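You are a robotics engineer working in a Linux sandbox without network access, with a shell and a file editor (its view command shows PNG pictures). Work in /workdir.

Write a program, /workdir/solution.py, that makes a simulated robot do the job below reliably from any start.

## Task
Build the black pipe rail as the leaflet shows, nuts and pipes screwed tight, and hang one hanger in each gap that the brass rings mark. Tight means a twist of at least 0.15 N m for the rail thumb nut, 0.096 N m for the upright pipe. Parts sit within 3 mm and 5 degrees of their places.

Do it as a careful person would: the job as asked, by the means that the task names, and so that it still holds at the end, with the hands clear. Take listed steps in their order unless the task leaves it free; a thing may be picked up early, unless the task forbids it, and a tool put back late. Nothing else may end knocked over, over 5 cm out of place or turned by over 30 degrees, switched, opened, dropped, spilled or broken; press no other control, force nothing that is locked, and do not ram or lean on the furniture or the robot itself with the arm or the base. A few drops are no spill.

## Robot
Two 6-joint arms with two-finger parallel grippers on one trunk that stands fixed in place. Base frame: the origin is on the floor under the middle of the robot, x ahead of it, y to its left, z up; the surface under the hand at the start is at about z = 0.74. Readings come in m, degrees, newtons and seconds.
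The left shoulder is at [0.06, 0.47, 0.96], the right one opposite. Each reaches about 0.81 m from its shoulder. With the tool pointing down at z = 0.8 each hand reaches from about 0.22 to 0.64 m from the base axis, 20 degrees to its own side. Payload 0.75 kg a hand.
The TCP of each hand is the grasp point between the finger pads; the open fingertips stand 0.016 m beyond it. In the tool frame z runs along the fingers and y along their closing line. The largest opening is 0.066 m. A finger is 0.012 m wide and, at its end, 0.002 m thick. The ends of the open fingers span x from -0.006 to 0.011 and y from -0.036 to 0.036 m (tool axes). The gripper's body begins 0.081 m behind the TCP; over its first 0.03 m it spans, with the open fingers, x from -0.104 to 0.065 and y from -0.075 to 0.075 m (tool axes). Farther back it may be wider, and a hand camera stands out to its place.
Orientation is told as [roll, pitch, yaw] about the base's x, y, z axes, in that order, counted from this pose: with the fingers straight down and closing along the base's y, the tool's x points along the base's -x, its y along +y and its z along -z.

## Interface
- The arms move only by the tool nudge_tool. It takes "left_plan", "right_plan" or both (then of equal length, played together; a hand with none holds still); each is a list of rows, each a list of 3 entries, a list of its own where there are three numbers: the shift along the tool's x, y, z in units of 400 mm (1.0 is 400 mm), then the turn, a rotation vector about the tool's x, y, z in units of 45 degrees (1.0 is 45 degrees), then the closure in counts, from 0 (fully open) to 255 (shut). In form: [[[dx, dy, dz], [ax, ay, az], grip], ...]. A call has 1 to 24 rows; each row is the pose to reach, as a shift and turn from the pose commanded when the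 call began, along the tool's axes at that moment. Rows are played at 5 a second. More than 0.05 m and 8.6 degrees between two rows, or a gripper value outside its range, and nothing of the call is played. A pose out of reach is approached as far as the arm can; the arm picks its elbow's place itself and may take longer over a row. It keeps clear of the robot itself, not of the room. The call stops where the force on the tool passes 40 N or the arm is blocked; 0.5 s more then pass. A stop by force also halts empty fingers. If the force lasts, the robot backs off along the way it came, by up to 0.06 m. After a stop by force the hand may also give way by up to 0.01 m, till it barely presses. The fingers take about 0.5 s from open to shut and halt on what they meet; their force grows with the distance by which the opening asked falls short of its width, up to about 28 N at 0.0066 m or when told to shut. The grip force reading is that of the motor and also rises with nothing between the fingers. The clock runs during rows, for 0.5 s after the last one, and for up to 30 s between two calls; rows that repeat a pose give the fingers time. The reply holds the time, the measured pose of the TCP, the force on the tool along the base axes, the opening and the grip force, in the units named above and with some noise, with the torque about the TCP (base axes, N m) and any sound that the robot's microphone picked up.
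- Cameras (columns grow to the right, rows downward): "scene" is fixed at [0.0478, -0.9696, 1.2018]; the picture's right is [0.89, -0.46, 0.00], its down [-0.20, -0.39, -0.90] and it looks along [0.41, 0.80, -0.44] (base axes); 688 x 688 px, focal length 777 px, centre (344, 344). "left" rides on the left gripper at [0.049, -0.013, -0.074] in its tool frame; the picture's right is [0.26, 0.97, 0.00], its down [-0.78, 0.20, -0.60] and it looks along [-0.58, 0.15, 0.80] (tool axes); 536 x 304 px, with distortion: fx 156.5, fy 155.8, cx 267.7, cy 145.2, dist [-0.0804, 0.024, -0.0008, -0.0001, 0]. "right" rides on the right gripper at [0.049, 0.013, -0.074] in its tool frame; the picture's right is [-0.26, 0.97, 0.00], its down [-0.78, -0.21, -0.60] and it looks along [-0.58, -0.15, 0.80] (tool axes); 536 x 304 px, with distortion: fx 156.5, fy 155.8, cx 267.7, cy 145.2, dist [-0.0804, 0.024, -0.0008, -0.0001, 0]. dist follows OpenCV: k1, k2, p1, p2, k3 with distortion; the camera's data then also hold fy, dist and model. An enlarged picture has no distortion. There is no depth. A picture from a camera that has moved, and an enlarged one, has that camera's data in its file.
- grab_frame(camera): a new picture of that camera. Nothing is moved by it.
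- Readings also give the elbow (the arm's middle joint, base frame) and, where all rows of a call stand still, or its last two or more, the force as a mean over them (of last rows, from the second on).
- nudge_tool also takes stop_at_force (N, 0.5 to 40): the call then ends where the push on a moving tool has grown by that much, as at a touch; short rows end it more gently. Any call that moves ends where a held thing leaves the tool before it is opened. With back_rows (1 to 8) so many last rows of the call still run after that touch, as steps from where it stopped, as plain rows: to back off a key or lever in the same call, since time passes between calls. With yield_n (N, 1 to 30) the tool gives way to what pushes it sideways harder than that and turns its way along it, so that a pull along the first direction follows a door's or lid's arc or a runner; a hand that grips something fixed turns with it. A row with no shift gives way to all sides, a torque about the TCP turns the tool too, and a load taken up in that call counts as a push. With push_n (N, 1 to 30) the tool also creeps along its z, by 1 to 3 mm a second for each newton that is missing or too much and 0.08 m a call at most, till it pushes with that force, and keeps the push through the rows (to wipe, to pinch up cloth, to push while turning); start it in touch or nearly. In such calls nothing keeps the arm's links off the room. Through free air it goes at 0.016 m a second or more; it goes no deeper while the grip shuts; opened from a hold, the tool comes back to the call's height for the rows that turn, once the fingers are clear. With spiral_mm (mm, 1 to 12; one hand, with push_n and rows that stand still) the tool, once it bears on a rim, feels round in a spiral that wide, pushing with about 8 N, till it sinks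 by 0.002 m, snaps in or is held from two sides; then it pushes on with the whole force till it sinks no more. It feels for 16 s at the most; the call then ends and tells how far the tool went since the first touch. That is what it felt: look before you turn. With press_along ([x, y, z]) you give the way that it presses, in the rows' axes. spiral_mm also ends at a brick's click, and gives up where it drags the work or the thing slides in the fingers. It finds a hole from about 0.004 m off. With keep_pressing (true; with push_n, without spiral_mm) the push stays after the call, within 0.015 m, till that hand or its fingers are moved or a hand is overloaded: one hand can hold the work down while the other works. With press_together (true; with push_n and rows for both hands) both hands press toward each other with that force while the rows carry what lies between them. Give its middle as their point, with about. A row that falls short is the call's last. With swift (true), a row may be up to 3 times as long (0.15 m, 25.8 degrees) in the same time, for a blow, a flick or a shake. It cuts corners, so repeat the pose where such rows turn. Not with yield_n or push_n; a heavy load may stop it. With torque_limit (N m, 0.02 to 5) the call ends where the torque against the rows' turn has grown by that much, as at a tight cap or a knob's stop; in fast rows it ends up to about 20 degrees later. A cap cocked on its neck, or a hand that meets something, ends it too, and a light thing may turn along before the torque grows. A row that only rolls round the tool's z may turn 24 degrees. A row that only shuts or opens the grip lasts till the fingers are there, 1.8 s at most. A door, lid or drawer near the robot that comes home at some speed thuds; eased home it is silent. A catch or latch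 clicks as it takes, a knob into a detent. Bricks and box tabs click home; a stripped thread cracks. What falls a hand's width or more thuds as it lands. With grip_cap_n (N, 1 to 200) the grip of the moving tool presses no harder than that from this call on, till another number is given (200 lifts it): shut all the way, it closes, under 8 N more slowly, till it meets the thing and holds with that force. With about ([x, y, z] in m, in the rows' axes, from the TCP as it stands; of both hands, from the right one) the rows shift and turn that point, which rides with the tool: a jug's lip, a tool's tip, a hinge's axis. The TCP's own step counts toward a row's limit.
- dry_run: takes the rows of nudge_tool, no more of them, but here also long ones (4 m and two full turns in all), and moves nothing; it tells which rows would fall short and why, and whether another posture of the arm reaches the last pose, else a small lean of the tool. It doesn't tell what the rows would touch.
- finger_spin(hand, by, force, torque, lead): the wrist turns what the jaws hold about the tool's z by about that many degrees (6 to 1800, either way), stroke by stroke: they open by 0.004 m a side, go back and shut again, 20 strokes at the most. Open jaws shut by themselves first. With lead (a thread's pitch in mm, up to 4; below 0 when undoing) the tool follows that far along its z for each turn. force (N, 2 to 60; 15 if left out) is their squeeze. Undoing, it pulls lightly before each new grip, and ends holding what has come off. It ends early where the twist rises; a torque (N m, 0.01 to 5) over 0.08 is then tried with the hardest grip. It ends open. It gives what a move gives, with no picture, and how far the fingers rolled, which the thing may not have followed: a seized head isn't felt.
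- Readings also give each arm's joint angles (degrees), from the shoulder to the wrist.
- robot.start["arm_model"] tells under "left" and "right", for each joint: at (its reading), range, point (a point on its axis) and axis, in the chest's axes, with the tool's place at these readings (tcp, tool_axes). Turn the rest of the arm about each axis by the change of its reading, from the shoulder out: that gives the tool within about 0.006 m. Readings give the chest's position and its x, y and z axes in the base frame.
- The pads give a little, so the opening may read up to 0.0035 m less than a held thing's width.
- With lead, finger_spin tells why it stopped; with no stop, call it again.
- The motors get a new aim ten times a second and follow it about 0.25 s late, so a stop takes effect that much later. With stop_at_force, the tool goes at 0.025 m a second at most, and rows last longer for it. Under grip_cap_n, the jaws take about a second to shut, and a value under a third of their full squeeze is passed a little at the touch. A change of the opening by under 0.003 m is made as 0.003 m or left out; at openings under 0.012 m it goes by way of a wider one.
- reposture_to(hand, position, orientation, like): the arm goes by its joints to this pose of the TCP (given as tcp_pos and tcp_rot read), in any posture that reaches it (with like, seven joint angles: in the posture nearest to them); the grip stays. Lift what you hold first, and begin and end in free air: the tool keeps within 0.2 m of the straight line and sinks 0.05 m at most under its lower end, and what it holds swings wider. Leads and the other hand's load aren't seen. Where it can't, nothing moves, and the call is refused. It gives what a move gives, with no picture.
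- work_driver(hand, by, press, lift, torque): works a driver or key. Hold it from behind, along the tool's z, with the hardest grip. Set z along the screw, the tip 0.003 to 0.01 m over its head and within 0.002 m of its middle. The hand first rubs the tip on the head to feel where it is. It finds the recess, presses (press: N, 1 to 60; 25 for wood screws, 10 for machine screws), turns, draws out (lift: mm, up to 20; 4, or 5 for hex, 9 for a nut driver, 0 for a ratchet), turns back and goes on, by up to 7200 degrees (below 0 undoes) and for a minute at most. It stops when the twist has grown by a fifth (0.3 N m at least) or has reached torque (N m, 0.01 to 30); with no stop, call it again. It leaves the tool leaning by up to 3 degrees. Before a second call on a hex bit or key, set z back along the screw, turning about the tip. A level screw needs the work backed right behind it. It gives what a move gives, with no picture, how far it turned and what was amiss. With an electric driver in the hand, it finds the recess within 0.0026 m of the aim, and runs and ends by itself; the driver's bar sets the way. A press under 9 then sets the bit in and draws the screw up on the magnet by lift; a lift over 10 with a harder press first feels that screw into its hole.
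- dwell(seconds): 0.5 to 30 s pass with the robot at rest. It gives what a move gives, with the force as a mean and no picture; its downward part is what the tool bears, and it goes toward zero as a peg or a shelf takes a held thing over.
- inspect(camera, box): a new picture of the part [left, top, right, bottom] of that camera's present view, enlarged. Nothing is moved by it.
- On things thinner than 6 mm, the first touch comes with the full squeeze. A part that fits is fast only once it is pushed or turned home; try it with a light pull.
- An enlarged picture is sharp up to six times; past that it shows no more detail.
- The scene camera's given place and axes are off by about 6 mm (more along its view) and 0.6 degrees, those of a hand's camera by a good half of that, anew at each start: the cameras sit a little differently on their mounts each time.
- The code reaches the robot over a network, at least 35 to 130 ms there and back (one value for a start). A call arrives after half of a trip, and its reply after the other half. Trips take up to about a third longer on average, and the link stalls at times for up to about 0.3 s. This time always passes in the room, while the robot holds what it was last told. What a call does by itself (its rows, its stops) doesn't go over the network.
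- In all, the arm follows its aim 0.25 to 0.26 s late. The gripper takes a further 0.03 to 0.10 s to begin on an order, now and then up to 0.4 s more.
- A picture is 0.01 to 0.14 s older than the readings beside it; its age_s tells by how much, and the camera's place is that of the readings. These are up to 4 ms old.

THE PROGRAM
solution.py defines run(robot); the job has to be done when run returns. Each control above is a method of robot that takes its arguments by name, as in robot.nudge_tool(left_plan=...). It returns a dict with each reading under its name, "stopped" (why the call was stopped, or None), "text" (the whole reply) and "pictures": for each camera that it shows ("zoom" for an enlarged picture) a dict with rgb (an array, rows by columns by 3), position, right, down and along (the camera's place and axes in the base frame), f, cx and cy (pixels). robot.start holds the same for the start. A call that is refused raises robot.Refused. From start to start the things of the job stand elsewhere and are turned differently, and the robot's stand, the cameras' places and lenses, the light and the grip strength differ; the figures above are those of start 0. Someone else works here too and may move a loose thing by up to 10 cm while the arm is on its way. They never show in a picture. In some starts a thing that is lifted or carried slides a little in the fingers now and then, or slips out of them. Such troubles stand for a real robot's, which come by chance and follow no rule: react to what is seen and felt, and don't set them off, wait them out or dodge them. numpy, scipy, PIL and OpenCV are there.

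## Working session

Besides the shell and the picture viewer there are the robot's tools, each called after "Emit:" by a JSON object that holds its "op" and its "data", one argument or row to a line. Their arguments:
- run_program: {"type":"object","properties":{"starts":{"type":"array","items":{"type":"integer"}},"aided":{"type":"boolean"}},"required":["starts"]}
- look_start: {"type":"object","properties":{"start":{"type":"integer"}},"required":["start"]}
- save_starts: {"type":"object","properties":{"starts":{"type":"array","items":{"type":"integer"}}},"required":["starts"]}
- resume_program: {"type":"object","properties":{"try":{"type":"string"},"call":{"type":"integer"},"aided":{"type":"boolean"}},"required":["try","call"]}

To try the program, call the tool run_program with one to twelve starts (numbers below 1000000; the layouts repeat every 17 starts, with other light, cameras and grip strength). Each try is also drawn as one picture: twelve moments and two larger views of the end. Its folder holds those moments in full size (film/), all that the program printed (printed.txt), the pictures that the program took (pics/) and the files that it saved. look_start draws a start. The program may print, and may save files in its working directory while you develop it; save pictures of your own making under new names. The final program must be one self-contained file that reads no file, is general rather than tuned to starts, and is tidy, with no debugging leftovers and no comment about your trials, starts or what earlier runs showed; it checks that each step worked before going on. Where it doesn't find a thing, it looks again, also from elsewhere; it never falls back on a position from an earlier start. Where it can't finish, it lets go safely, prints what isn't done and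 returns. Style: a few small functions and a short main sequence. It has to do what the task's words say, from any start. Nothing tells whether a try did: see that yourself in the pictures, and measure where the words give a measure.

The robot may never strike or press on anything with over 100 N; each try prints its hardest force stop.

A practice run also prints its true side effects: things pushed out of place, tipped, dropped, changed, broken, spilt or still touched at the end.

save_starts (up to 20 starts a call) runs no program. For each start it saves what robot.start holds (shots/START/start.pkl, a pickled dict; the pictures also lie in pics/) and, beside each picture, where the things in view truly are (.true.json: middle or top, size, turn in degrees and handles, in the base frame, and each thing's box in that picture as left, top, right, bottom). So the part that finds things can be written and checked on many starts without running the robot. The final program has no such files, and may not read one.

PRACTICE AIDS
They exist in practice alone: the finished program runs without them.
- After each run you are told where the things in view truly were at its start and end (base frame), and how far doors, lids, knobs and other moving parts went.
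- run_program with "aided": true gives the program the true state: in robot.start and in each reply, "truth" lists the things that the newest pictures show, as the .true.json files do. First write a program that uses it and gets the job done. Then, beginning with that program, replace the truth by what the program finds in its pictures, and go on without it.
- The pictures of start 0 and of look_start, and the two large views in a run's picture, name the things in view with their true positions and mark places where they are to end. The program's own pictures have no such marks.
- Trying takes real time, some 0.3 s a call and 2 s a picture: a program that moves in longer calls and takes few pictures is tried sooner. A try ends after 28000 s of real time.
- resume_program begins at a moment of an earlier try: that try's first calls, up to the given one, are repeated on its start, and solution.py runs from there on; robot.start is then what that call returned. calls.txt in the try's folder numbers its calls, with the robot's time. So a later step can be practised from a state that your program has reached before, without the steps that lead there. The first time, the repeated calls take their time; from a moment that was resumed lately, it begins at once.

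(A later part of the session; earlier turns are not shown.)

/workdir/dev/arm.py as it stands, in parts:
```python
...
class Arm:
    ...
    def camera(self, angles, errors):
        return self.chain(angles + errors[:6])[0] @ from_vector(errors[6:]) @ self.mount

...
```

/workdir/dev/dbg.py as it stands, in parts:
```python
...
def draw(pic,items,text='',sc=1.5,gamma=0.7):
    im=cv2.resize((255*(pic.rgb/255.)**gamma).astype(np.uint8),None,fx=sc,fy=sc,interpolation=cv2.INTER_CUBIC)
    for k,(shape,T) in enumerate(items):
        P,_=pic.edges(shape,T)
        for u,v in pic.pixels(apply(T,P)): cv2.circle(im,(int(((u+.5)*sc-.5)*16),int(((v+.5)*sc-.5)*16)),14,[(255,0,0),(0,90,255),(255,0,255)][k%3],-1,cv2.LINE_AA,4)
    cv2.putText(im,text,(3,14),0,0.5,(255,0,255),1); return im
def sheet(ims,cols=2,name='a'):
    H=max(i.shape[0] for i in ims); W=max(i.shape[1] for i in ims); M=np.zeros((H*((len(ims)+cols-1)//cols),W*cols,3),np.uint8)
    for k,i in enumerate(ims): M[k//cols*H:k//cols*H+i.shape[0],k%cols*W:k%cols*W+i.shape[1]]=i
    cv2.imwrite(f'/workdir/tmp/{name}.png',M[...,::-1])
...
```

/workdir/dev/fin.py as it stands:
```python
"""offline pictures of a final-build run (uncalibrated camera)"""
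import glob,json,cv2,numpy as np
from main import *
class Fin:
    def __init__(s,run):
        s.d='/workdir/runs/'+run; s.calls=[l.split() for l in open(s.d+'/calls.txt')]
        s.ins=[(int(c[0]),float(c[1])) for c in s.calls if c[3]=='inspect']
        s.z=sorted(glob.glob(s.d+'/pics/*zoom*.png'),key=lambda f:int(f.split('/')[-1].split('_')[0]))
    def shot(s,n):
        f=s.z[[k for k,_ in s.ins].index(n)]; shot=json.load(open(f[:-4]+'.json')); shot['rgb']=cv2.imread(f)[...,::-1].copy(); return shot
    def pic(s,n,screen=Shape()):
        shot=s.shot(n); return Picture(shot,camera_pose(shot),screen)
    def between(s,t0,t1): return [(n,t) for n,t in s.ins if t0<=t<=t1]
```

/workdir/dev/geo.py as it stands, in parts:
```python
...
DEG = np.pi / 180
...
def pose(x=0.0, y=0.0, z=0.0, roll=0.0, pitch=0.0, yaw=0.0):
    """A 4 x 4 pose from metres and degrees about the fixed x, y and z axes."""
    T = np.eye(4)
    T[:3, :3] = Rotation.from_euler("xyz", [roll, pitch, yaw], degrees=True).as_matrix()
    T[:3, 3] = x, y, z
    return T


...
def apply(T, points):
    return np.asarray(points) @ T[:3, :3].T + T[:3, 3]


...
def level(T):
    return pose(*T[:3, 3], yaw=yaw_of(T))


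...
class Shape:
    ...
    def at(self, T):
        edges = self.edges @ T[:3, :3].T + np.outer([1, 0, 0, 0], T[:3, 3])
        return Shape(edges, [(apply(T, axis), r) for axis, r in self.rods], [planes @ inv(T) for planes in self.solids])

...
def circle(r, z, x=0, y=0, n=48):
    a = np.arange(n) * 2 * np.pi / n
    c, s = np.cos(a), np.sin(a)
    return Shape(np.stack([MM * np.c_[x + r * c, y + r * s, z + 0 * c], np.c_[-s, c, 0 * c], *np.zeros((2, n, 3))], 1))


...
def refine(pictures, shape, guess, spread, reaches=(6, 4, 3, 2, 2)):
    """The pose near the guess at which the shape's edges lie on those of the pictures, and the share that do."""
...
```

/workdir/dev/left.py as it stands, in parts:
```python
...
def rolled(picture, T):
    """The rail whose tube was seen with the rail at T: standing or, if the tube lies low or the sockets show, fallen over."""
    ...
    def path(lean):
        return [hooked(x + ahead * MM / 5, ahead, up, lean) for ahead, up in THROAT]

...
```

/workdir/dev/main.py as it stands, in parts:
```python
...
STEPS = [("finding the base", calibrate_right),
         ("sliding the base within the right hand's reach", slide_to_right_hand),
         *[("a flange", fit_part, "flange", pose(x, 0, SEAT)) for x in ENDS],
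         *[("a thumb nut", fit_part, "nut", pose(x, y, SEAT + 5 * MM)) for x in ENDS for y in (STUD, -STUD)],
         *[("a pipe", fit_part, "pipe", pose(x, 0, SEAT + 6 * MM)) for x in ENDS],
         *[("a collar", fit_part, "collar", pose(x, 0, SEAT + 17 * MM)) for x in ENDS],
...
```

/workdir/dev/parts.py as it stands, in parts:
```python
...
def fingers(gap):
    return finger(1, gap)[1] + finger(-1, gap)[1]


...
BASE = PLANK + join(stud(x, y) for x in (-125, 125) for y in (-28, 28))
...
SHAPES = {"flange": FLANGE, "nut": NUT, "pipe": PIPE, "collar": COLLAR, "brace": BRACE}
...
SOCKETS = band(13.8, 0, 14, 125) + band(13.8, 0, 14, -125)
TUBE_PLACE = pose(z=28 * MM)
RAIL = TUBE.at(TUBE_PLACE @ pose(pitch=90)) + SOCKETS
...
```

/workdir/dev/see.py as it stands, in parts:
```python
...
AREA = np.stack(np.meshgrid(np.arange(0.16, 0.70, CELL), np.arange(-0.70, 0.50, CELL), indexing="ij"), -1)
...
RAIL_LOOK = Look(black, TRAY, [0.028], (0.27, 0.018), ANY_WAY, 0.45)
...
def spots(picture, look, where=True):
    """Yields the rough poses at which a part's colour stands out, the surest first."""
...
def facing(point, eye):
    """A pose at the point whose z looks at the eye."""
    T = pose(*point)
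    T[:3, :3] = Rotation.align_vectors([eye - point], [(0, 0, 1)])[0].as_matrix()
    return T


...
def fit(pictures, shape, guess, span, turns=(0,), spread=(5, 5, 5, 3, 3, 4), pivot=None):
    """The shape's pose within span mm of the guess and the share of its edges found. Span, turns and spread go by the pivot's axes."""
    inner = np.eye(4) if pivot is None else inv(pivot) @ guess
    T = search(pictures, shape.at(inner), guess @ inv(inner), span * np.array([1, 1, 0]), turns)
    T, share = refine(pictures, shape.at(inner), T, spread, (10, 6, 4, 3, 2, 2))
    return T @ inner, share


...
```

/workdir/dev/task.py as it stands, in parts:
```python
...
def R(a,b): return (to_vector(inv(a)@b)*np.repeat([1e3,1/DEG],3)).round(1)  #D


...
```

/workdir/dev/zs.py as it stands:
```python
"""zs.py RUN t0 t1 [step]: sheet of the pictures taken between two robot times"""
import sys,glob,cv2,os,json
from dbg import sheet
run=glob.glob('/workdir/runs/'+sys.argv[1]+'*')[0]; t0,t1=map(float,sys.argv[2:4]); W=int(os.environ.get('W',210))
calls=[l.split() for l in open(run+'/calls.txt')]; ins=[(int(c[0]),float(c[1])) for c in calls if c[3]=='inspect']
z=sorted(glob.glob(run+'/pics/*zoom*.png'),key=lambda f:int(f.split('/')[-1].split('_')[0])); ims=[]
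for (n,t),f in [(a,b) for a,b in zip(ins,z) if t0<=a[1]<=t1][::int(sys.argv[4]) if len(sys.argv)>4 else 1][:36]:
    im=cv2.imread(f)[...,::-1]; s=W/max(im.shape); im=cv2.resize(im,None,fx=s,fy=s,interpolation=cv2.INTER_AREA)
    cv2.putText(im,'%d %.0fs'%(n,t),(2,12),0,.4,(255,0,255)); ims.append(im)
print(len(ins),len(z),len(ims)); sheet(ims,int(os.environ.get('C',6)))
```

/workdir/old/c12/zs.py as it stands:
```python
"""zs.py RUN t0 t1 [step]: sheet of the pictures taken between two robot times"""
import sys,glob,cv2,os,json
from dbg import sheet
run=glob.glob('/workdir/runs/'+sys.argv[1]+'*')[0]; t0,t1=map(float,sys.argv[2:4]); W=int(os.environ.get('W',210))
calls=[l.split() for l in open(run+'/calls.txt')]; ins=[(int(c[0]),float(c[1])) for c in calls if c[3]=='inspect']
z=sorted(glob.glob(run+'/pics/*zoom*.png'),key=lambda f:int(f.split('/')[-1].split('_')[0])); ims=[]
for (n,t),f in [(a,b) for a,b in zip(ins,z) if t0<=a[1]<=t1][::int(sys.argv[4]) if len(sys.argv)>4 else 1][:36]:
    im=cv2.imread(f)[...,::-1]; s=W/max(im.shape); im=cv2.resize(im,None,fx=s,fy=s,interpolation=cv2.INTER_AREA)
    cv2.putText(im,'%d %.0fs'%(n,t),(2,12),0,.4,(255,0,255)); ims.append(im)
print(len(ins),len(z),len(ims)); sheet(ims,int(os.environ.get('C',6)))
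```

View /workdir/runs/067_start240/film.png

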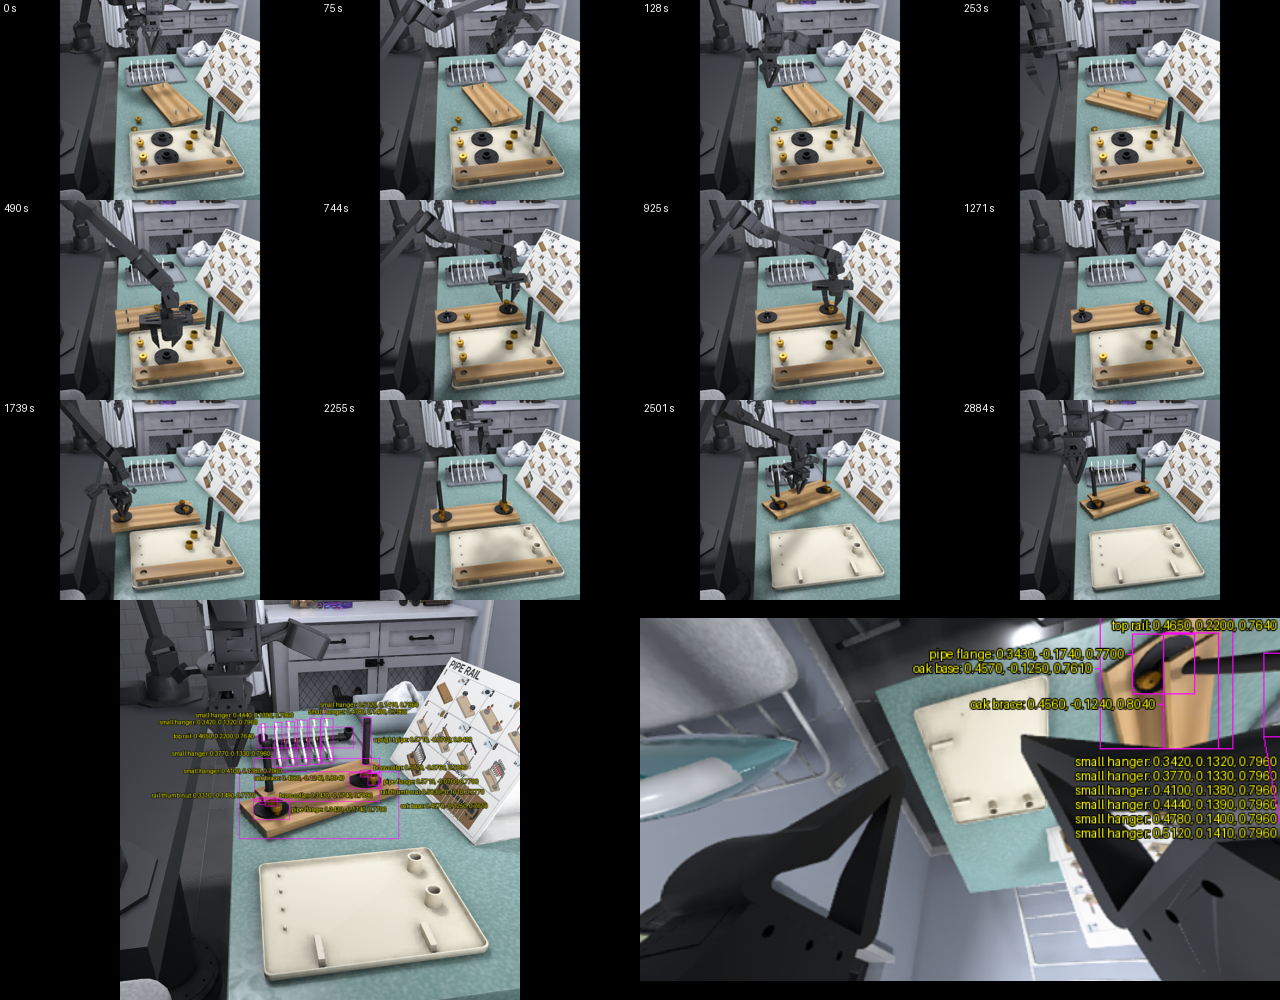

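```bash
cd /workdir/dev; grep -n "" ../runs/067_start240/calls.txt | tail -150 | awk '{print $1,$2,$4}' | cut -d: -f2 | tr '\n' ';' | cut -c1-3500; W=400 C=4 python zs.py 067_start240 2690 2890
```

```text
2125 2630.6 inspect;2126 2631.2 inspect;2127 2632.6 nudge_tool;2128 2637.5 nudge_tool;2129 2642.1 nudge_tool;2130 2643.5 nudge_tool;2131 2645.7 nudge_tool;2132 2646.8 dwell;2133 2646.8 inspect;2134 2647.9 nudge_tool;2135 2648.8 nudge_tool;2136 2649.8 nudge_tool;2137 2651.2 nudge_tool;2138 2653.7 nudge_tool;2139 2658.5 nudge_tool;2140 2661.1 nudge_tool;2141 2662.3 nudge_tool;2142 2663.3 nudge_tool;2143 2664.7 nudge_tool;2144 2668.8 nudge_tool;2145 2669.8 nudge_tool;2146 2674.6 nudge_tool;2147 2675.7 dwell;2148 2675.8 inspect;2149 2676.4 inspect;2150 2678.5 nudge_tool;2151 2679.6 dwell;2152 2679.7 inspect;2153 2679.8 inspect;2154 2679.9 inspect;2155 2680.0 inspect;2156 2683.6 nudge_tool;2157 2684.7 dwell;2158 2684.8 inspect;2159 2685.4 inspect;2160 2686.8 nudge_tool;2161 2691.4 nudge_tool;2162 2696.0 nudge_tool;2163 2697.4 nudge_tool;2164 2699.8 nudge_tool;2165 2700.9 dwell;2166 2701.0 inspect;2167 2702.3 nudge_tool;2168 2703.3 nudge_tool;2169 2704.5 nudge_tool;2170 2706.9 nudge_tool;2171 2711.8 nudge_tool;2172 2714.4 nudge_tool;2173 2715.6 nudge_tool;2174 2716.6 nudge_tool;2175 2717.8 nudge_tool;2176 2722.0 nudge_tool;2177 2723.0 nudge_tool;2178 2727.8 nudge_tool;2179 2728.9 dwell;2180 2728.9 inspect;2181 2729.6 inspect;2182 2731.7 nudge_tool;2183 2732.8 dwell;2184 2732.8 inspect;2185 2732.9 inspect;2186 2733.1 inspect;2187 2733.2 inspect;2188 2736.7 nudge_tool;2189 2737.8 dwell;2190 2737.8 inspect;2191 2738.4 inspect;2192 2739.8 nudge_tool;2193 2744.4 nudge_tool;2194 2749.1 nudge_tool;2195 2750.5 nudge_tool;2196 2752.7 nudge_tool;2197 2753.7 dwell;2198 2753.8 inspect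;2199 2754.9 nudge_tool;2200 2755.8 nudge_tool;2201 2756.8 nudge_tool;2202 2758.0 nudge_tool;2203 2760.4 nudge_tool;2204 2765.0 nudge_tool;2205 2767.6 nudge_tool;2206 2768.8 nudge_tool;2207 2769.8 nudge_tool;2208 2771.0 nudge_tool;2209 2775.0 nudge_tool;2210 2776.0 nudge_tool;2211 2780.8 nudge_tool;2212 2781.9 dwell;2213 2782.0 inspect;2214 2782.7 inspect;2215 2784.8 nudge_tool;2216 2785.8 dwell;2217 2785.9 inspect;2218 2786.0 inspect;2219 2786.2 inspect;2220 2786.3 inspect;2221 2789.8 nudge_tool;2222 2790.9 dwell;2223 2790.9 inspect;2224 2791.6 inspect;2225 2793.0 nudge_tool;2226 2797.8 nudge_tool;2227 2802.3 nudge_tool;2228 2803.7 nudge_tool;2229 2806.2 nudge_tool;2230 2807.2 dwell;2231 2807.3 inspect;2232 2808.7 nudge_tool;2233 2809.6 nudge_tool;2234 2810.8 nudge_tool;2235 2813.4 nudge_tool;2236 2818.4 nudge_tool;2237 2821.1 nudge_tool;2238 2822.2 nudge_tool;2239 2823.2 nudge_tool;2240 2824.4 nudge_tool;2241 2828.5 nudge_tool;2242 2829.5 nudge_tool;2243 2834.5 nudge_tool;2244 2835.6 dwell;2245 2835.6 inspect;2246 2836.3 inspect;2247 2838.4 nudge_tool;2248 2839.5 dwell;2249 2839.6 inspect;2250 2839.7 inspect;2251 2839.9 inspect;2252 2840.1 inspect;2253 2843.5 nudge_tool;2254 2844.6 dwell;2255 2844.7 inspect;2256 2845.3 inspect;2257 2847.1 nudge_tool;2258 2851.7 nudge_tool;2259 2856.3 nudge_tool;2260 2857.7 nudge_tool;2261 2859.9 nudge_tool;2262 2861.0 dwell;2263 2861.1 inspect;2264 2862.6 nudge_tool;2265 2863.6 nudge_tool;2266 2865.0 nudge_tool;2267 2867.5 nudge_tool;2268 2872.3 nudge_tool;2269 2874.9 nudge_tool;2270 2876.1 nudge_tool;2271 2877.1 nudge_tool;2272 2878.5 nudge_tool;2273 2882.7 nudge_tool;2274 2883.7 nudge_tool;
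659 659 28
```

View /workdir/tmp/a.png

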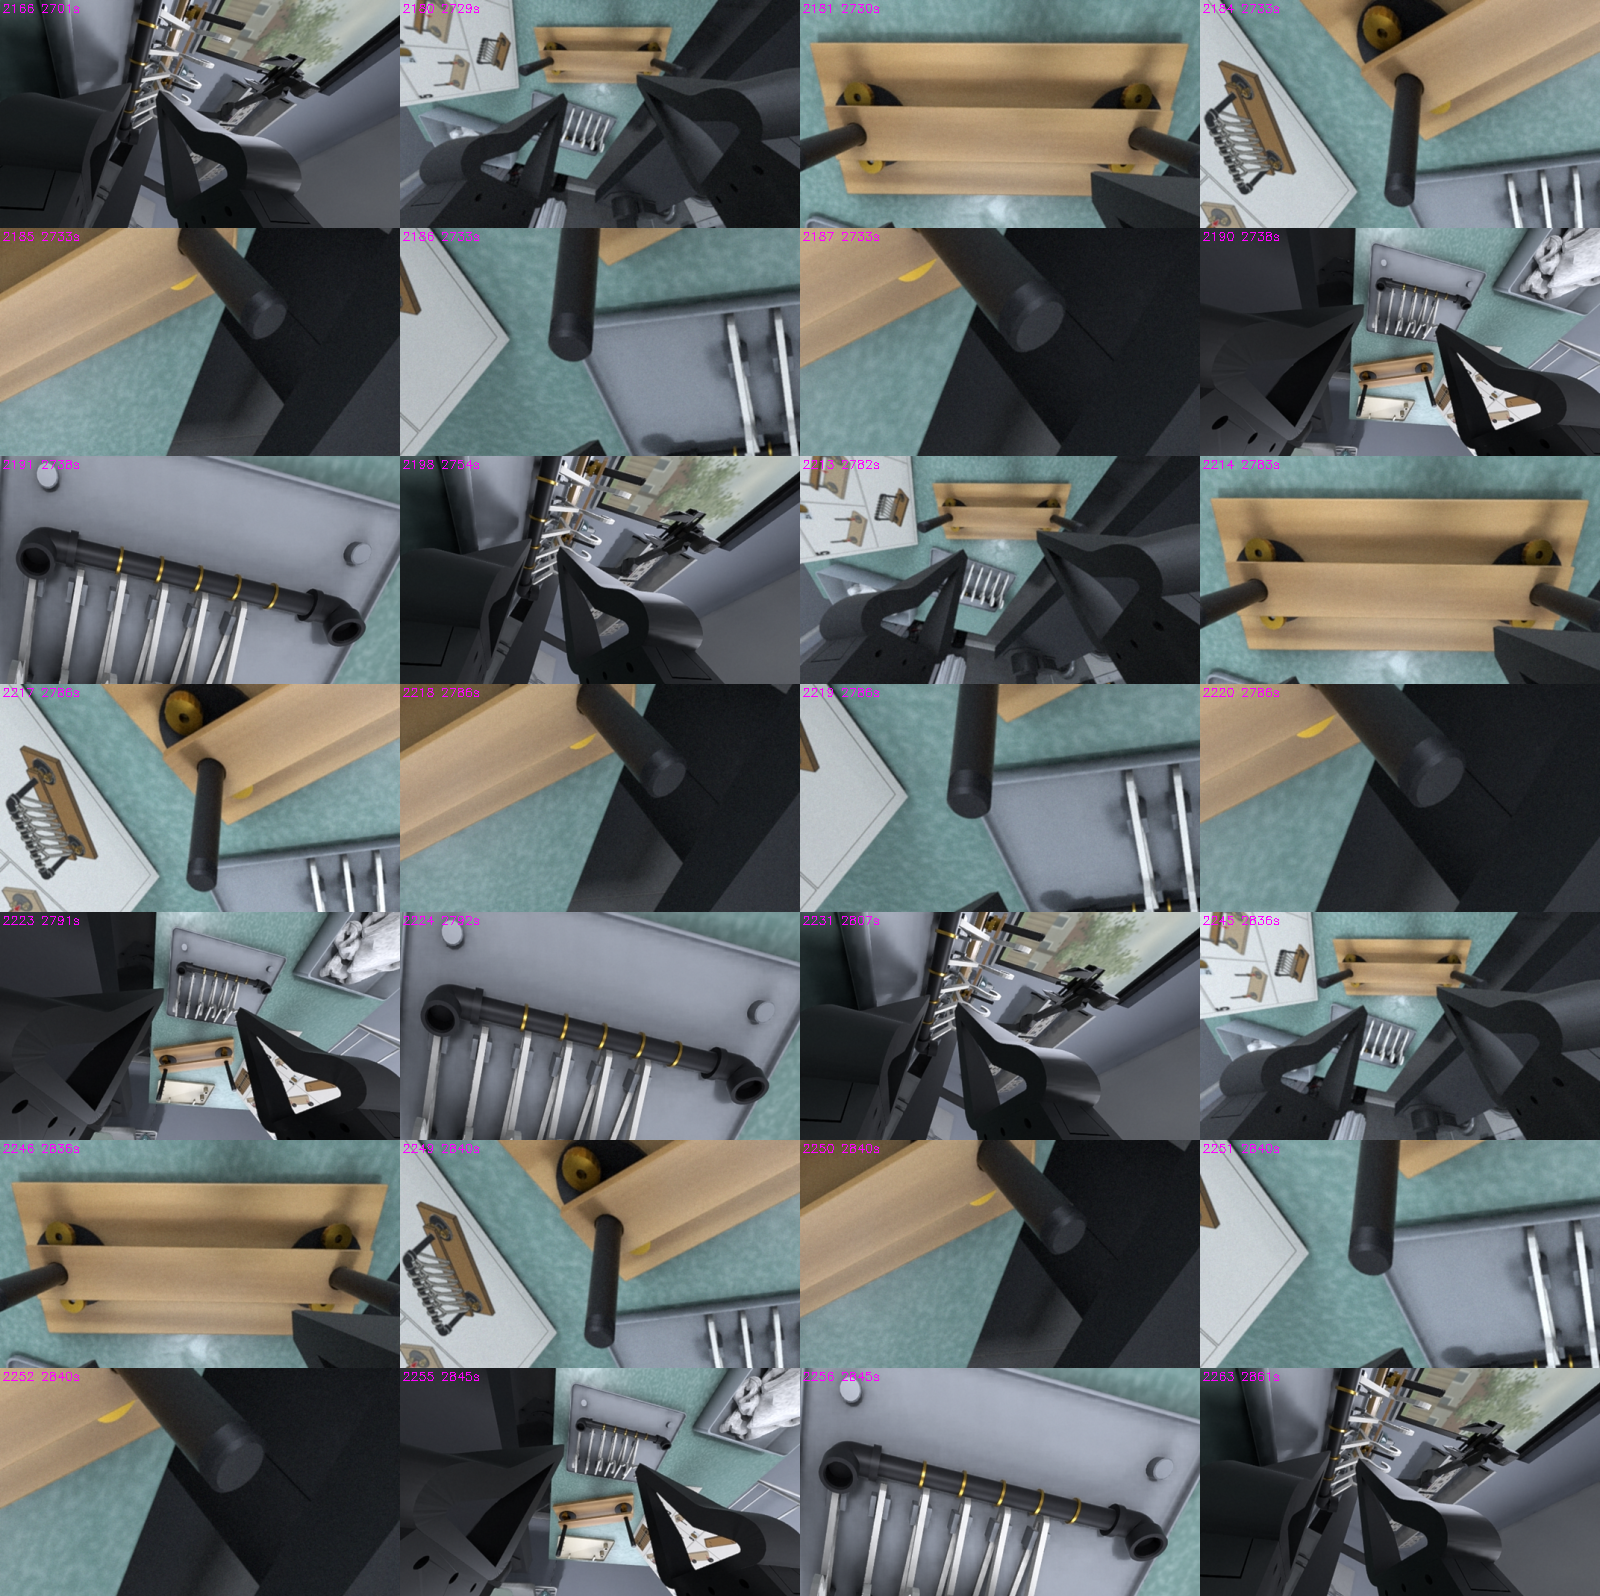

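```bash
cd /workdir/dev; cat > /tmp/t.py <<'E'
import sys; sys.path.insert(0,'/workdir/dev')
from fin import *
import left
left.SEEN=lambda *a:0
F=Fin('067_start240')
np.set_printoptions(suppress=True,precision=3)
mount=None
for n in (2158,2190,2255):
    w=F.pic(n); p=F.pic(n+1)
    for guess in spots(w,RAIL_LOOK,(AREA[...,0]>.24)&(AREA[...,1]>0.05)):
        T,share=fit([p],RAIL,guess,20,(-2,0,2)); T2=rolled(p,T)
        print(n,share,(T@TUBE_PLACE)[:3,3],(T2@TUBE_PLACE)[:3,3],'up',T2[:3,2]); break
for n in (2133,2166,2198,2231,2263):
    c=F.pic(n).camera
    m=np.eye(4); m[:3,:3]=np.array([[0.26,0.97,0],[-0.78,0.2,-0.6],[-0.58,0.15,0.8]]).T; m[:3,3]=.049,-.013,-.074
    t=c@np.linalg.inv(m); print(n,t[:3,3],'z',t[:3,2],'tilt',np.arccos(-t[2,2])/DEG)
E
python /tmp/t.py; W=500 C=3 python zs.py 067_start240 2628 2702
```

```text
  sockets -58.9 0.14
2158 0.5998404755188391 [0.459 0.2   0.76 ] [0.458 0.199 0.76 ] up [-0.016  0.856  0.516]
  sockets -59.0 0.17
2190 0.5995982042026344 [0.459 0.2   0.76 ] [0.458 0.199 0.76 ] up [-0.016  0.857  0.515]
  sockets -55.6 0.20
2255 0.6040408540609615 [0.459 0.2   0.76 ] [0.459 0.2   0.76 ] up [-0.015  0.825  0.565]
2133 [0.457 0.284 0.782] z [ 0.11  -0.926 -0.361] tilt 68.82125734725051
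2166 [0.455 0.284 0.782] z [ 0.107 -0.929 -0.355] tilt 69.19414629861338
2198 [0.456 0.284 0.782] z [ 0.103 -0.93  -0.354] tilt 69.27142421736882
2231 [0.454 0.284 0.782] z [ 0.105 -0.928 -0.357] tilt 69.09611299935969
2263 [0.454 0.284 0.782] z [ 0.104 -0.929 -0.355] tilt 69.21084475057592
659 659 12
```

```bash
cd /workdir/dev; cat geo.py | sed -n '/^class Picture/,$p'; sed -n 1,39p dbg.py
```

```text
class Picture:
    """An undistorted picture, the camera's pose, and what stands in its way (in the camera's frame)."""

    def __init__(self, shot, camera, screen=Shape()):
        self.rgb, self.camera, self.screen = shot["rgb"], camera, screen
        self.f, self.centre = shot["f"], np.array([shot["cx"], shot["cy"]]) - 0.5
        r, g, b = cv2.split(cv2.GaussianBlur(self.rgb.astype(np.float32), (0, 0), 0.8))
        grey = 0.3 * r + 0.59 * g + 0.11 * b
        colour = cv2.merge([grey, 1.5 * (r - g), 0.75 * ((r + g) / 2 - b)])
        scale = 8 * (cv2.dilate(grey, np.ones((9, 9))) + 30)[..., None]
        gx, gy = cv2.Sobel(colour, -1, 1, 0) / scale, cv2.Sobel(colour, -1, 0, 1) / scale
        self.tensor = cv2.merge([(gx * gx).sum(2), (gx * gy).sum(2), (gy * gy).sum(2)])

    def pixels(self, points):
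        local = (points - self.camera[:3, 3]) @ self.camera[:3, :3]
        return self.centre + self.f * local[..., :2] / np.maximum(local[..., 2:], 1e-4)

    def normals(self, points, tangents):
        t = unit(self.pixels(points + 0.1 * MM * tangents) - self.pixels(points))
        return np.stack([t[..., 1], -t[..., 0]], -1)

    def shows(self, points):
        uv = self.pixels(points)
        seen = ((uv > 2) & (uv < np.array(self.rgb.shape[1::-1]) - 3)).all(1)
        seen[seen] = ~self.screen.hides(apply(inv(self.camera), points[seen]), np.zeros(3))
        return seen

    def edges(self, shape, T):
        """The shape's edge points and tangents, in its own frame, that show with the shape at T."""
        eye = apply(inv(T), self.camera[:3, 3])
        points, tangents = shape.outline(eye)
        seen = self.shows(apply(T, points))
        seen[seen] = ~shape.hides(points[seen], eye)
        return points[seen], tangents[seen]

    def contrast(self, uv, n):
        """How strong an edge with the normal n is at the pixels uv."""
        xx, xy, yy = np.moveaxis(cv2.remap(self.tensor, uv.astype(np.float32), None, cv2.INTER_LINEAR), -1, 0)
        across = xx * n[..., 0] ** 2 + 2 * xy * n[..., 0] * n[..., 1] + yy * n[..., 1] ** 2
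        return np.sqrt(np.maximum(across - 3 * (xx + yy - across), 0))

    def nearest_edges(self, uv, n, reach):
        """The offset along n of the best edge near each pixel, and its weight."""
        d = np.arange(-reach - 1, reach + 1.1, 0.5)
        s = self.contrast(uv[:, None] + d[:, None] * n[:, None], n[:, None])
        before, here, after = s[:, :-2], s[:, 1:-1], s[:, 2:]
        weight = ((here > before) & (here >= after)) * edge_worth(here)
        best = np.arange(len(uv)), (weight * np.exp(-(d[1:-1] / reach) ** 2)).argmax(1)
        bend = np.minimum(before[best] - 2 * here[best] + after[best], -1e-9)
        return d[1:-1][best[1]] + np.clip(0.25 * (before[best] - after[best]) / bend, -0.5, 0.5), weight[best]


def edge_worth(contrast):
    return contrast ** 2 / (contrast ** 2 + 0.03 ** 2)


def match(picture, shape, T, reach):
    """Pairs the shape's edge points with edges of the picture: points, pixels, normals and weights."""
    points, tangents = picture.edges(shape, T)
    if not len(points):
        return points, np.zeros((0, 2)), np.zeros((0, 2)), np.zeros(0)
    uv, n = picture.pixels(apply(T, points)), picture.normals(apply(T, points), tangents @ T[:3, :3].T)
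    offset, weight = picture.nearest_edges(uv, n, reach)
    return points, uv + offset[:, None] * n, n, weight


def adjust(misses, weights, x, spread, reach):
    """Robust least squares of the pixel misses(x), with x held near zero by its spread."""
    for _ in range(3):
        r = misses(x)
        J = np.array([(misses(x + 1e-3 * step) - r) / 1e-3 for step in np.diag(spread)]).T
        w = 0.5 * weights / (1 + (3 * r / reach) ** 2) ** 2
        information = J.T @ (J * w[:, None]) + np.eye(len(x))
        x = x - spread * np.linalg.solve(information, J.T @ (w * r) + x / spread)
    return x


def refine(pictures, shape, guess, spread, reaches=(6, 4, 3, 2, 2)):
    """The pose near the guess at which the shape's edges lie on those of the pictures, and the share that do."""
    x, spread = np.zeros(6), np.array(spread) * np.repeat([MM, DEG], 3)
    for reach in reaches:
        pairs = [match(picture, shape, guess @ from_vector(x), reach) for picture in pictures]
        weights = np.concatenate([pair[3] for pair in pairs])

        def misses(x):
            T = guess @ from_vector(x)
            return np.concatenate([((picture.pixels(apply(T, points)) - uv) * n).sum(1)
                                   for picture, (points, uv, n, _) in zip(pictures, pairs)])
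        x = adjust(misses, weights, x, spread, reach)
    return guess @ from_vector(x), (weights * (abs(misses(x)) < 1.2)).sum() / max(len(weights), 20)


def scores(picture, shape, T, shifts):
    """How well the shape fits the picture at T plus each of the shifts."""
    points, tangents = picture.edges(shape, T)
    if len(points) < 10:
        return np.zeros(len(shifts))
    points, tangents = apply(T, points), tangents @ T[:3, :3].T
    n = picture.normals(points, tangents)
    return np.concatenate([edge_worth(picture.contrast(picture.pixels(points + some[:, None]), n)).sum(1)
                           for some in np.array_split(shifts, len(shifts) // 4000 + 1)])


def search(pictures, shape, guess, span, turns=(0,), step=None):
    """The best pose on a grid of shifts within span (mm along the guess's axes) and of turns about its z."""
    step = step or max(1.5 * norm(p.camera[:3, 3] - guess[:3, 3]) / p.f / MM for p in pictures)
    grid = np.meshgrid(*[np.arange(-(s // step), s // step + 1) * step * MM for s in span])
    shifts = np.stack(grid, -1).reshape(-1, 3) @ guess[:3, :3].T
    table = np.array([sum(scores(p, shape, guess @ pose(yaw=turn), shifts) for p in pictures) for turn in turns])
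    turn, shift = np.unravel_index(table.argmax(), table.shape)
    return pose(*shifts[shift]) @ guess @ pose(yaw=turns[turn])
from geo import *
import pickle
np.set_printoptions(precision=2,suppress=True,linewidth=170)
U=np.repeat([1e3,1/DEG],3)
def tool(r,side='right'): return pose(*r[side+'_tcp_pos'],*r[side+'_tcp_rot'])@DOWN
def campose(p):
    T=np.eye(4); T[:3,:3]=Rotation.from_matrix(np.array([p['right'],p['down'],p['along']]).T).as_matrix(); T[:3,3]=p['position']; return T
def draw(pic,items,text='',sc=1.5,gamma=0.7):
    im=cv2.resize((255*(pic.rgb/255.)**gamma).astype(np.uint8),None,fx=sc,fy=sc,interpolation=cv2.INTER_CUBIC)
    for k,(shape,T) in enumerate(items):
        P,_=pic.edges(shape,T)
        for u,v in pic.pixels(apply(T,P)): cv2.circle(im,(int(((u+.5)*sc-.5)*16),int(((v+.5)*sc-.5)*16)),14,[(255,0,0),(0,90,255),(255,0,255)][k%3],-1,cv2.LINE_AA,4)
    cv2.putText(im,text,(3,14),0,0.5,(255,0,255),1); return im
def sheet(ims,cols=2,name='a'):
    H=max(i.shape[0] for i in ims); W=max(i.shape[1] for i in ims); M=np.zeros((H*((len(ims)+cols-1)//cols),W*cols,3),np.uint8)
    for k,i in enumerate(ims): M[k//cols*H:k//cols*H+i.shape[0],k%cols*W:k%cols*W+i.shape[1]]=i
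    cv2.imwrite(f'/workdir/tmp/{name}.png',M[...,::-1])
def fit_dims(make,d0,items,sd=1.0,reaches=(8,6,4,3,2,2),spread=(5,5,5,3,3,3)):
    """items: list of ([pictures],T). make(dims)->Shape with a fixed number of points"""
    d0=np.array(d0,float); nd=len(d0); x=np.zeros(nd+6*len(items))
    sp=np.r_[np.broadcast_to(sd,nd),np.tile(np.array(spread)/U,len(items))]
    for reach in reaches:
        S=make(d0+x[:nd]); pairs=[]
        for k,(pics,T0) in enumerate(items):
            T=T0@from_vector(x[nd+6*k:nd+6*k+6])
            for p in pics:
                eye=apply(inv(T),p.camera[:3,3]); P,t=S.outline(eye); seen=p.shows(apply(T,P))&~S.hides(P,eye)
                if not seen.any(): continue
                W=apply(T,P[seen]); uv=p.pixels(W); n=p.normals(W,t[seen]@T[:3,:3].T); o,w=p.nearest_edges(uv,n,reach)
                pairs.append((k,p,eye,seen,uv+o[:,None]*n,n,w))
        cache={}
        def misses(x):
            key=x[:nd].tobytes()
            if key not in cache: cache[key]=make(d0+x[:nd])
            S=cache[key]
            return np.concatenate([((p.pixels(apply(items[k][1]@from_vector(x[nd+6*k:nd+6*k+6]),S.outline(eye)[0][seen]))-uv)*n).sum(1) for k,p,eye,seen,uv,n,w in pairs])
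        x,cov=adjust(misses,np.concatenate([p[-1] for p in pairs]),x,sp,reach)
    print('dims',d0+x[:nd],'+-',np.sqrt(np.diag(cov))[:nd],'med %.2f'%np.median(abs(misses(x))))
    return make(d0+x[:nd]),[T@from_vector(x[nd+6*k:nd+6*k+6]) for k,(p,T) in enumerate(items)]
```

```bash
cd /workdir/dev; cat > /tmp/t.py <<'E'
import sys; sys.path.insert(0,'/workdir/dev')
from fin import *
from dbg import draw,sheet
import left
left.SEEN=lambda *a:0
F=Fin('067_start240')
np.set_printoptions(suppress=True,precision=3)
ims=[]
w=F.pic(2190); p=F.pic(2191); print(p.camera[:3,3])
for guess in spots(w,RAIL_LOOK,(AREA[...,0]>.24)&(AREA[...,1]>0.05)):
    T,share=fit([p],RAIL,guess,20,(-2,0,2)); break
print(T[:3,2],T[:3,0]); ims.append(draw(p,[(RAIL,T)],'first',1.1))
tube=level(T@TUBE_PLACE); T0=tube@inv(TUBE_PLACE)
MOUTHS=SOCKETS+circle(9,0,125)+circle(9,0,-125)
for name,S in ('old',SOCKETS),('mouth',MOUTHS):
  out=[]
  for r in range(-180,180,10):
    f,s=fit([p],S,T0,0,[r],(1,1,1,.3,.3,4),tube@pose(pitch=90)); out.append((round(s,2),r))
  print(name,sorted(out)[::-1][:5])
  f,s=fit([p],S,T0,0,range(50,311,4),(1,1,1,.3,.3,4),tube@pose(pitch=90)); print(s,f[:3,2]); ims.append(draw(p,[(S,f)],name,1.1))
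  f,s=fit([p],S+RAIL,f,6,(-1,0,1),(5,5,5,5,3,3),); print(s,f[:3,2],(f@TUBE_PLACE)[:3,3]); 
ims.append(draw(p,[(S+RAIL,f)],name,1.1))
sheet(ims,2)
E
python /tmp/t.py
```

```text
[0.366 0.259 1.095]
[ 0.018 -0.002  1.   ] [ 1.     0.017 -0.018]
old [(np.float64(0.68), -160), (np.float64(0.61), -170), (np.float64(0.59), -150), (np.float64(0.23), -60), (np.float64(0.19), -10)]
0.6751299951536411 [-0.009  0.318 -0.948]
0.6971716344318001 [-0.017  0.313 -0.949] [0.459 0.2   0.759]
mouth [(np.float64(0.58), -160), (np.float64(0.29), -150), (np.float64(0.27), -110), (np.float64(0.27), -170), (np.float64(0.24), -120)]
0.5665091893337523 [-0.011  0.313 -0.95 ]
0.6300286174196497 [-0.016  0.313 -0.95 ] [0.459 0.2   0.759]
```

View /workdir/tmp/a.png

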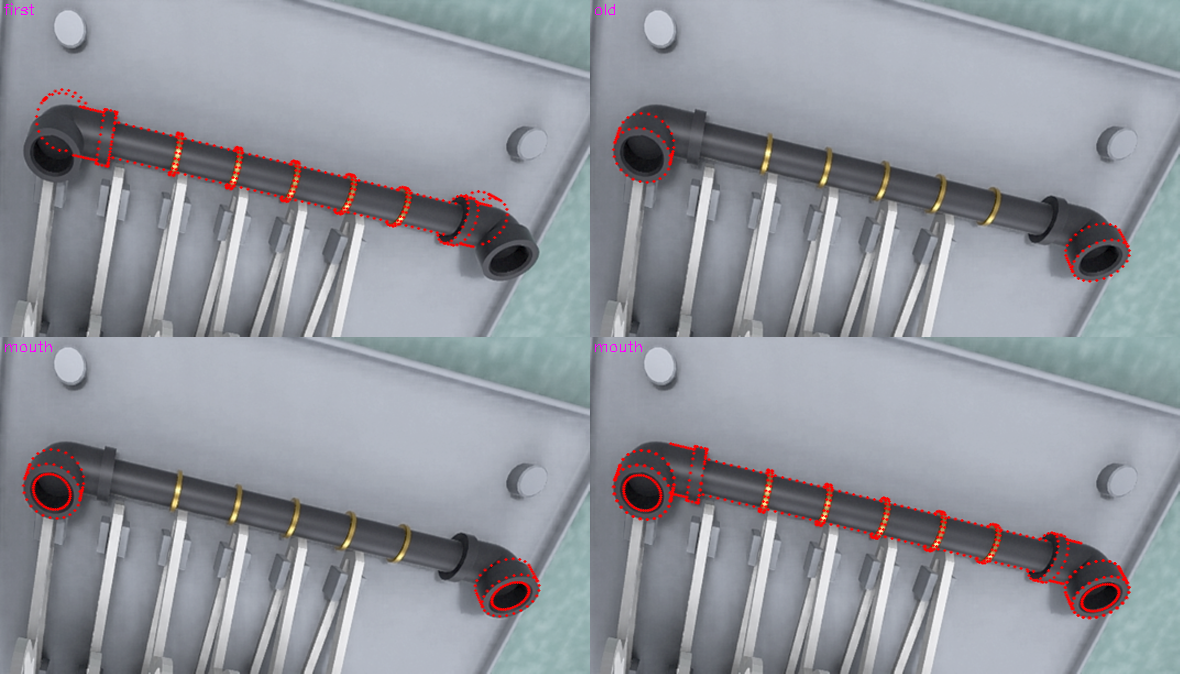

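```bash
cd /workdir/dev; tail -3 ../runs/067_start241/calls.txt; W=260 C=6 python zs.py 067_start241 3150 3270
```

```text
2544 3266.1 s nudge_tool
2545 3267.2 s nudge_tool
2546 3268.2 s nudge_tool
688 688 36
```

View /workdir/tmp/a.png

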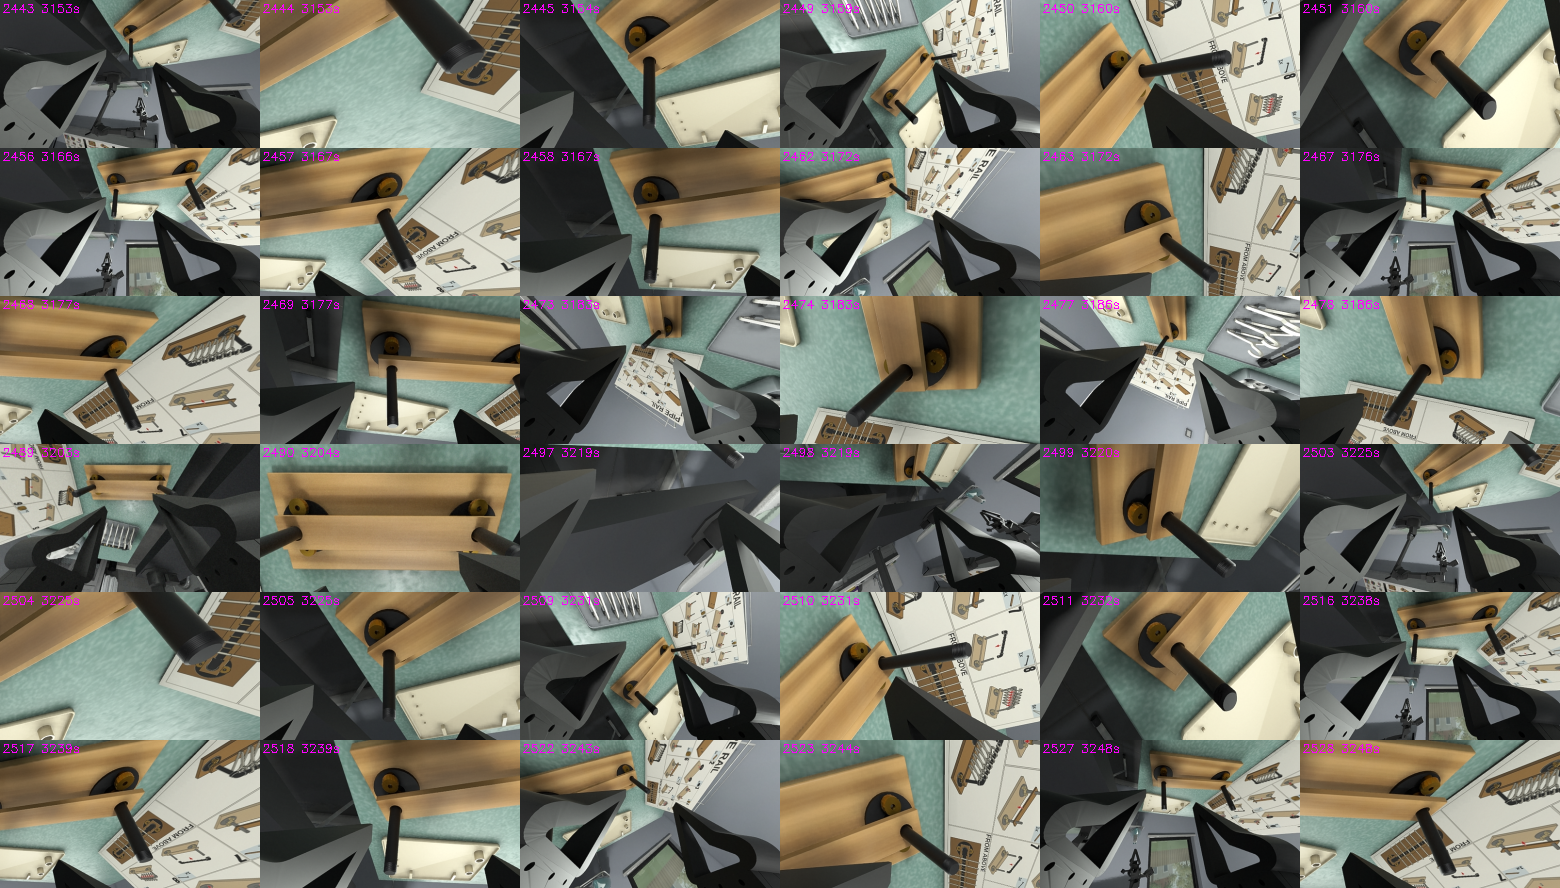

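```bash
cd /workdir/dev; cat > /tmp/t.py <<'E'
import sys; sys.path.insert(0,'/workdir/dev')
from fin import *
from dbg import draw,sheet
F=Fin('067_start241')
np.set_printoptions(suppress=True,precision=3)
built=BASE
for s in STEPS[2:13]: built=built+SHAPES[s[2]].at(s[3])
base=pose(.468,-.107,.761,yaw=17)
m=np.eye(4); m[:3,:3]=Rotation.from_matrix(np.array([[0.26,0.97,0],[-0.78,0.2,-0.6],[-0.58,0.15,0.8]]).T).as_matrix(); m[:3,3]=.049,-.013,-.074
scr=fingers(.066).at(inv(m))
ims=[]
ins=[n for n,t in F.between(3205,3270)]
groups=[]
for n in ins:
    if groups and n==groups[-1][-1]+1: groups[-1].append(n)
    else: groups.append([n])
groups[0]=groups[0][1:]
for g in groups:
    whole=F.pic(g[0],scr); ps=[F.pic(n,scr) for n in g[1:]]
    pivot=facing(apply(base,(0,0,.04)),whole.camera[:3,3])
    T,s0=fit([whole],built,base,50,range(-8,9,2),(8,8,15,5,5,3),pivot)
    T2,s=refine(ps,built,T,(8,8,8,3,3,2),(10,6,4,3,2))
    T3,s3=refine(ps,built,T2,(8,8,8,3,3,2),(10,6,4,3,2))
    print(g,'%.2f %.2f %.2f'%(s0,s,s3),R(base,T),R(base,T2),[round(p.f) for p in ps])
    ims.append(draw(ps[-1],[(built,T2)],'%d %.2f'%(g[-1],s),.95))
sheet(ims[:6],3)
E
python /tmp/t.py
```

```text
[2498, 2499] 0.67 0.71 0.71 [ 7.5 -2.1  3.1  0.4 -0.8  2.2] [ 7.7 -1.1  3.  -0.4 -0.3  2.5] [432]
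[2503, 2504, 2505] 0.67 0.65 0.65 [ 6.9 -4.1  3.8 -1.3 -0.4  2. ] [ 6.7 -4.   3.8 -1.2 -0.3  2. ] [410, 453]
[2509, 2510, 2511] 0.69 0.66 0.66 [-4.4 -9.6  6.3 -2.  -0.6 -0.3] [ -4.7 -10.1   5.7  -1.9  -0.6  -0.3] [530, 416]
[2516, 2517, 2518] 0.72 0.74 0.74 [ 4.6 -1.2  4.7 -0.9 -0.5  1.9] [ 4.4 -1.3  4.7 -1.  -0.6  2. ] [280, 358]
[2522, 2523] 0.76 0.70 0.70 [-1.8 -9.6  3.5 -2.2 -1.   1. ] [-2.3 -8.4  3.8 -1.9 -0.8  0.5] [411]
[2527, 2528, 2529] 0.64 0.67 0.67 [-0.8 -0.9  5.3 -1.2 -0.2  1.5] [-0.9 -1.3  5.2 -1.4 -0.2  1.4] [388, 320]
[2533, 2534] 0.71 0.68 0.67 [ 1.5 -7.3  2.4 -1.1 -0.5  2.5] [ 0.1 -5.1  4.3 -1.4 -0.6  2. ] [481]
[2537, 2538] 0.64 0.71 0.71 [-2.1 -5.7  3.5 -2.2 -0.9  1.2] [-3.1 -5.4  4.8 -1.6 -0.5  1.2] [448]
```

View /workdir/tmp/a.png

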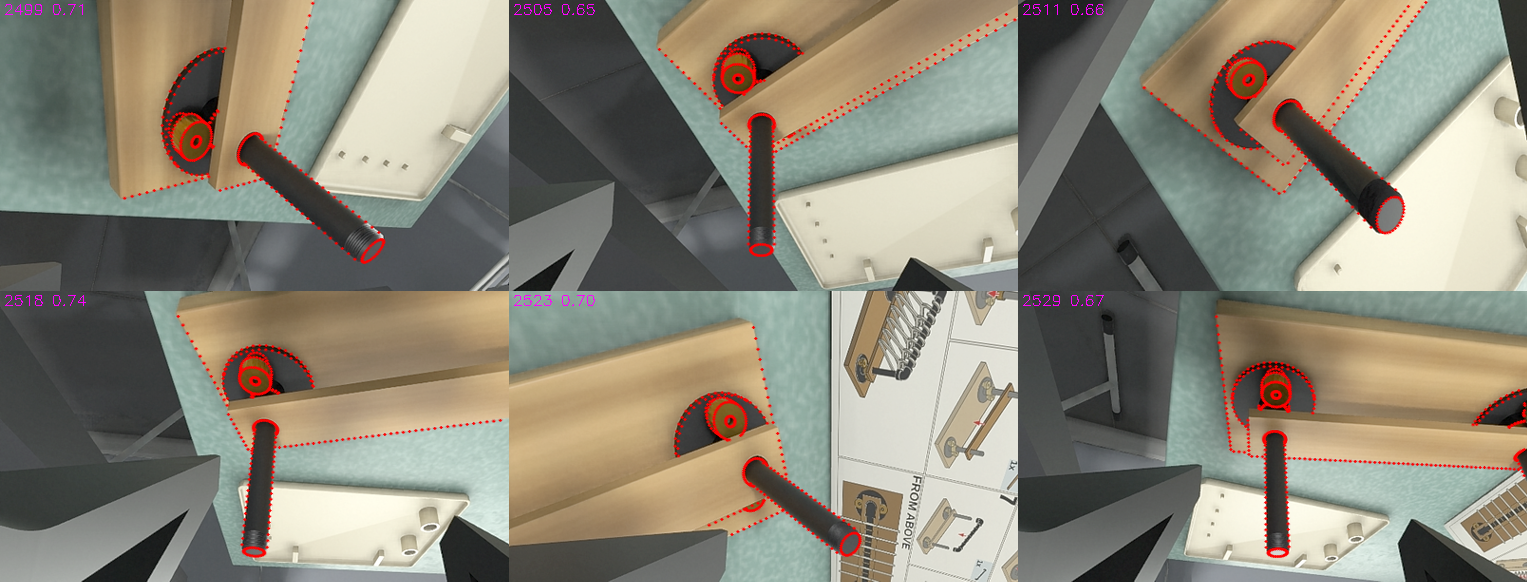

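Emit:
{"op": "save_starts", "data": {
  "starts": [241,245,240]
}}

```text
shots/241: start.pkl, pics/000_scene.true.json, pics/000_right.true.json, pics/000_left.true.json
shots/245: start.pkl, pics/000_scene.true.json, pics/000_right.true.json, pics/000_left.true.json
shots/240: start.pkl, pics/000_scene.true.json, pics/000_right.true.json, pics/000_left.true.json
```

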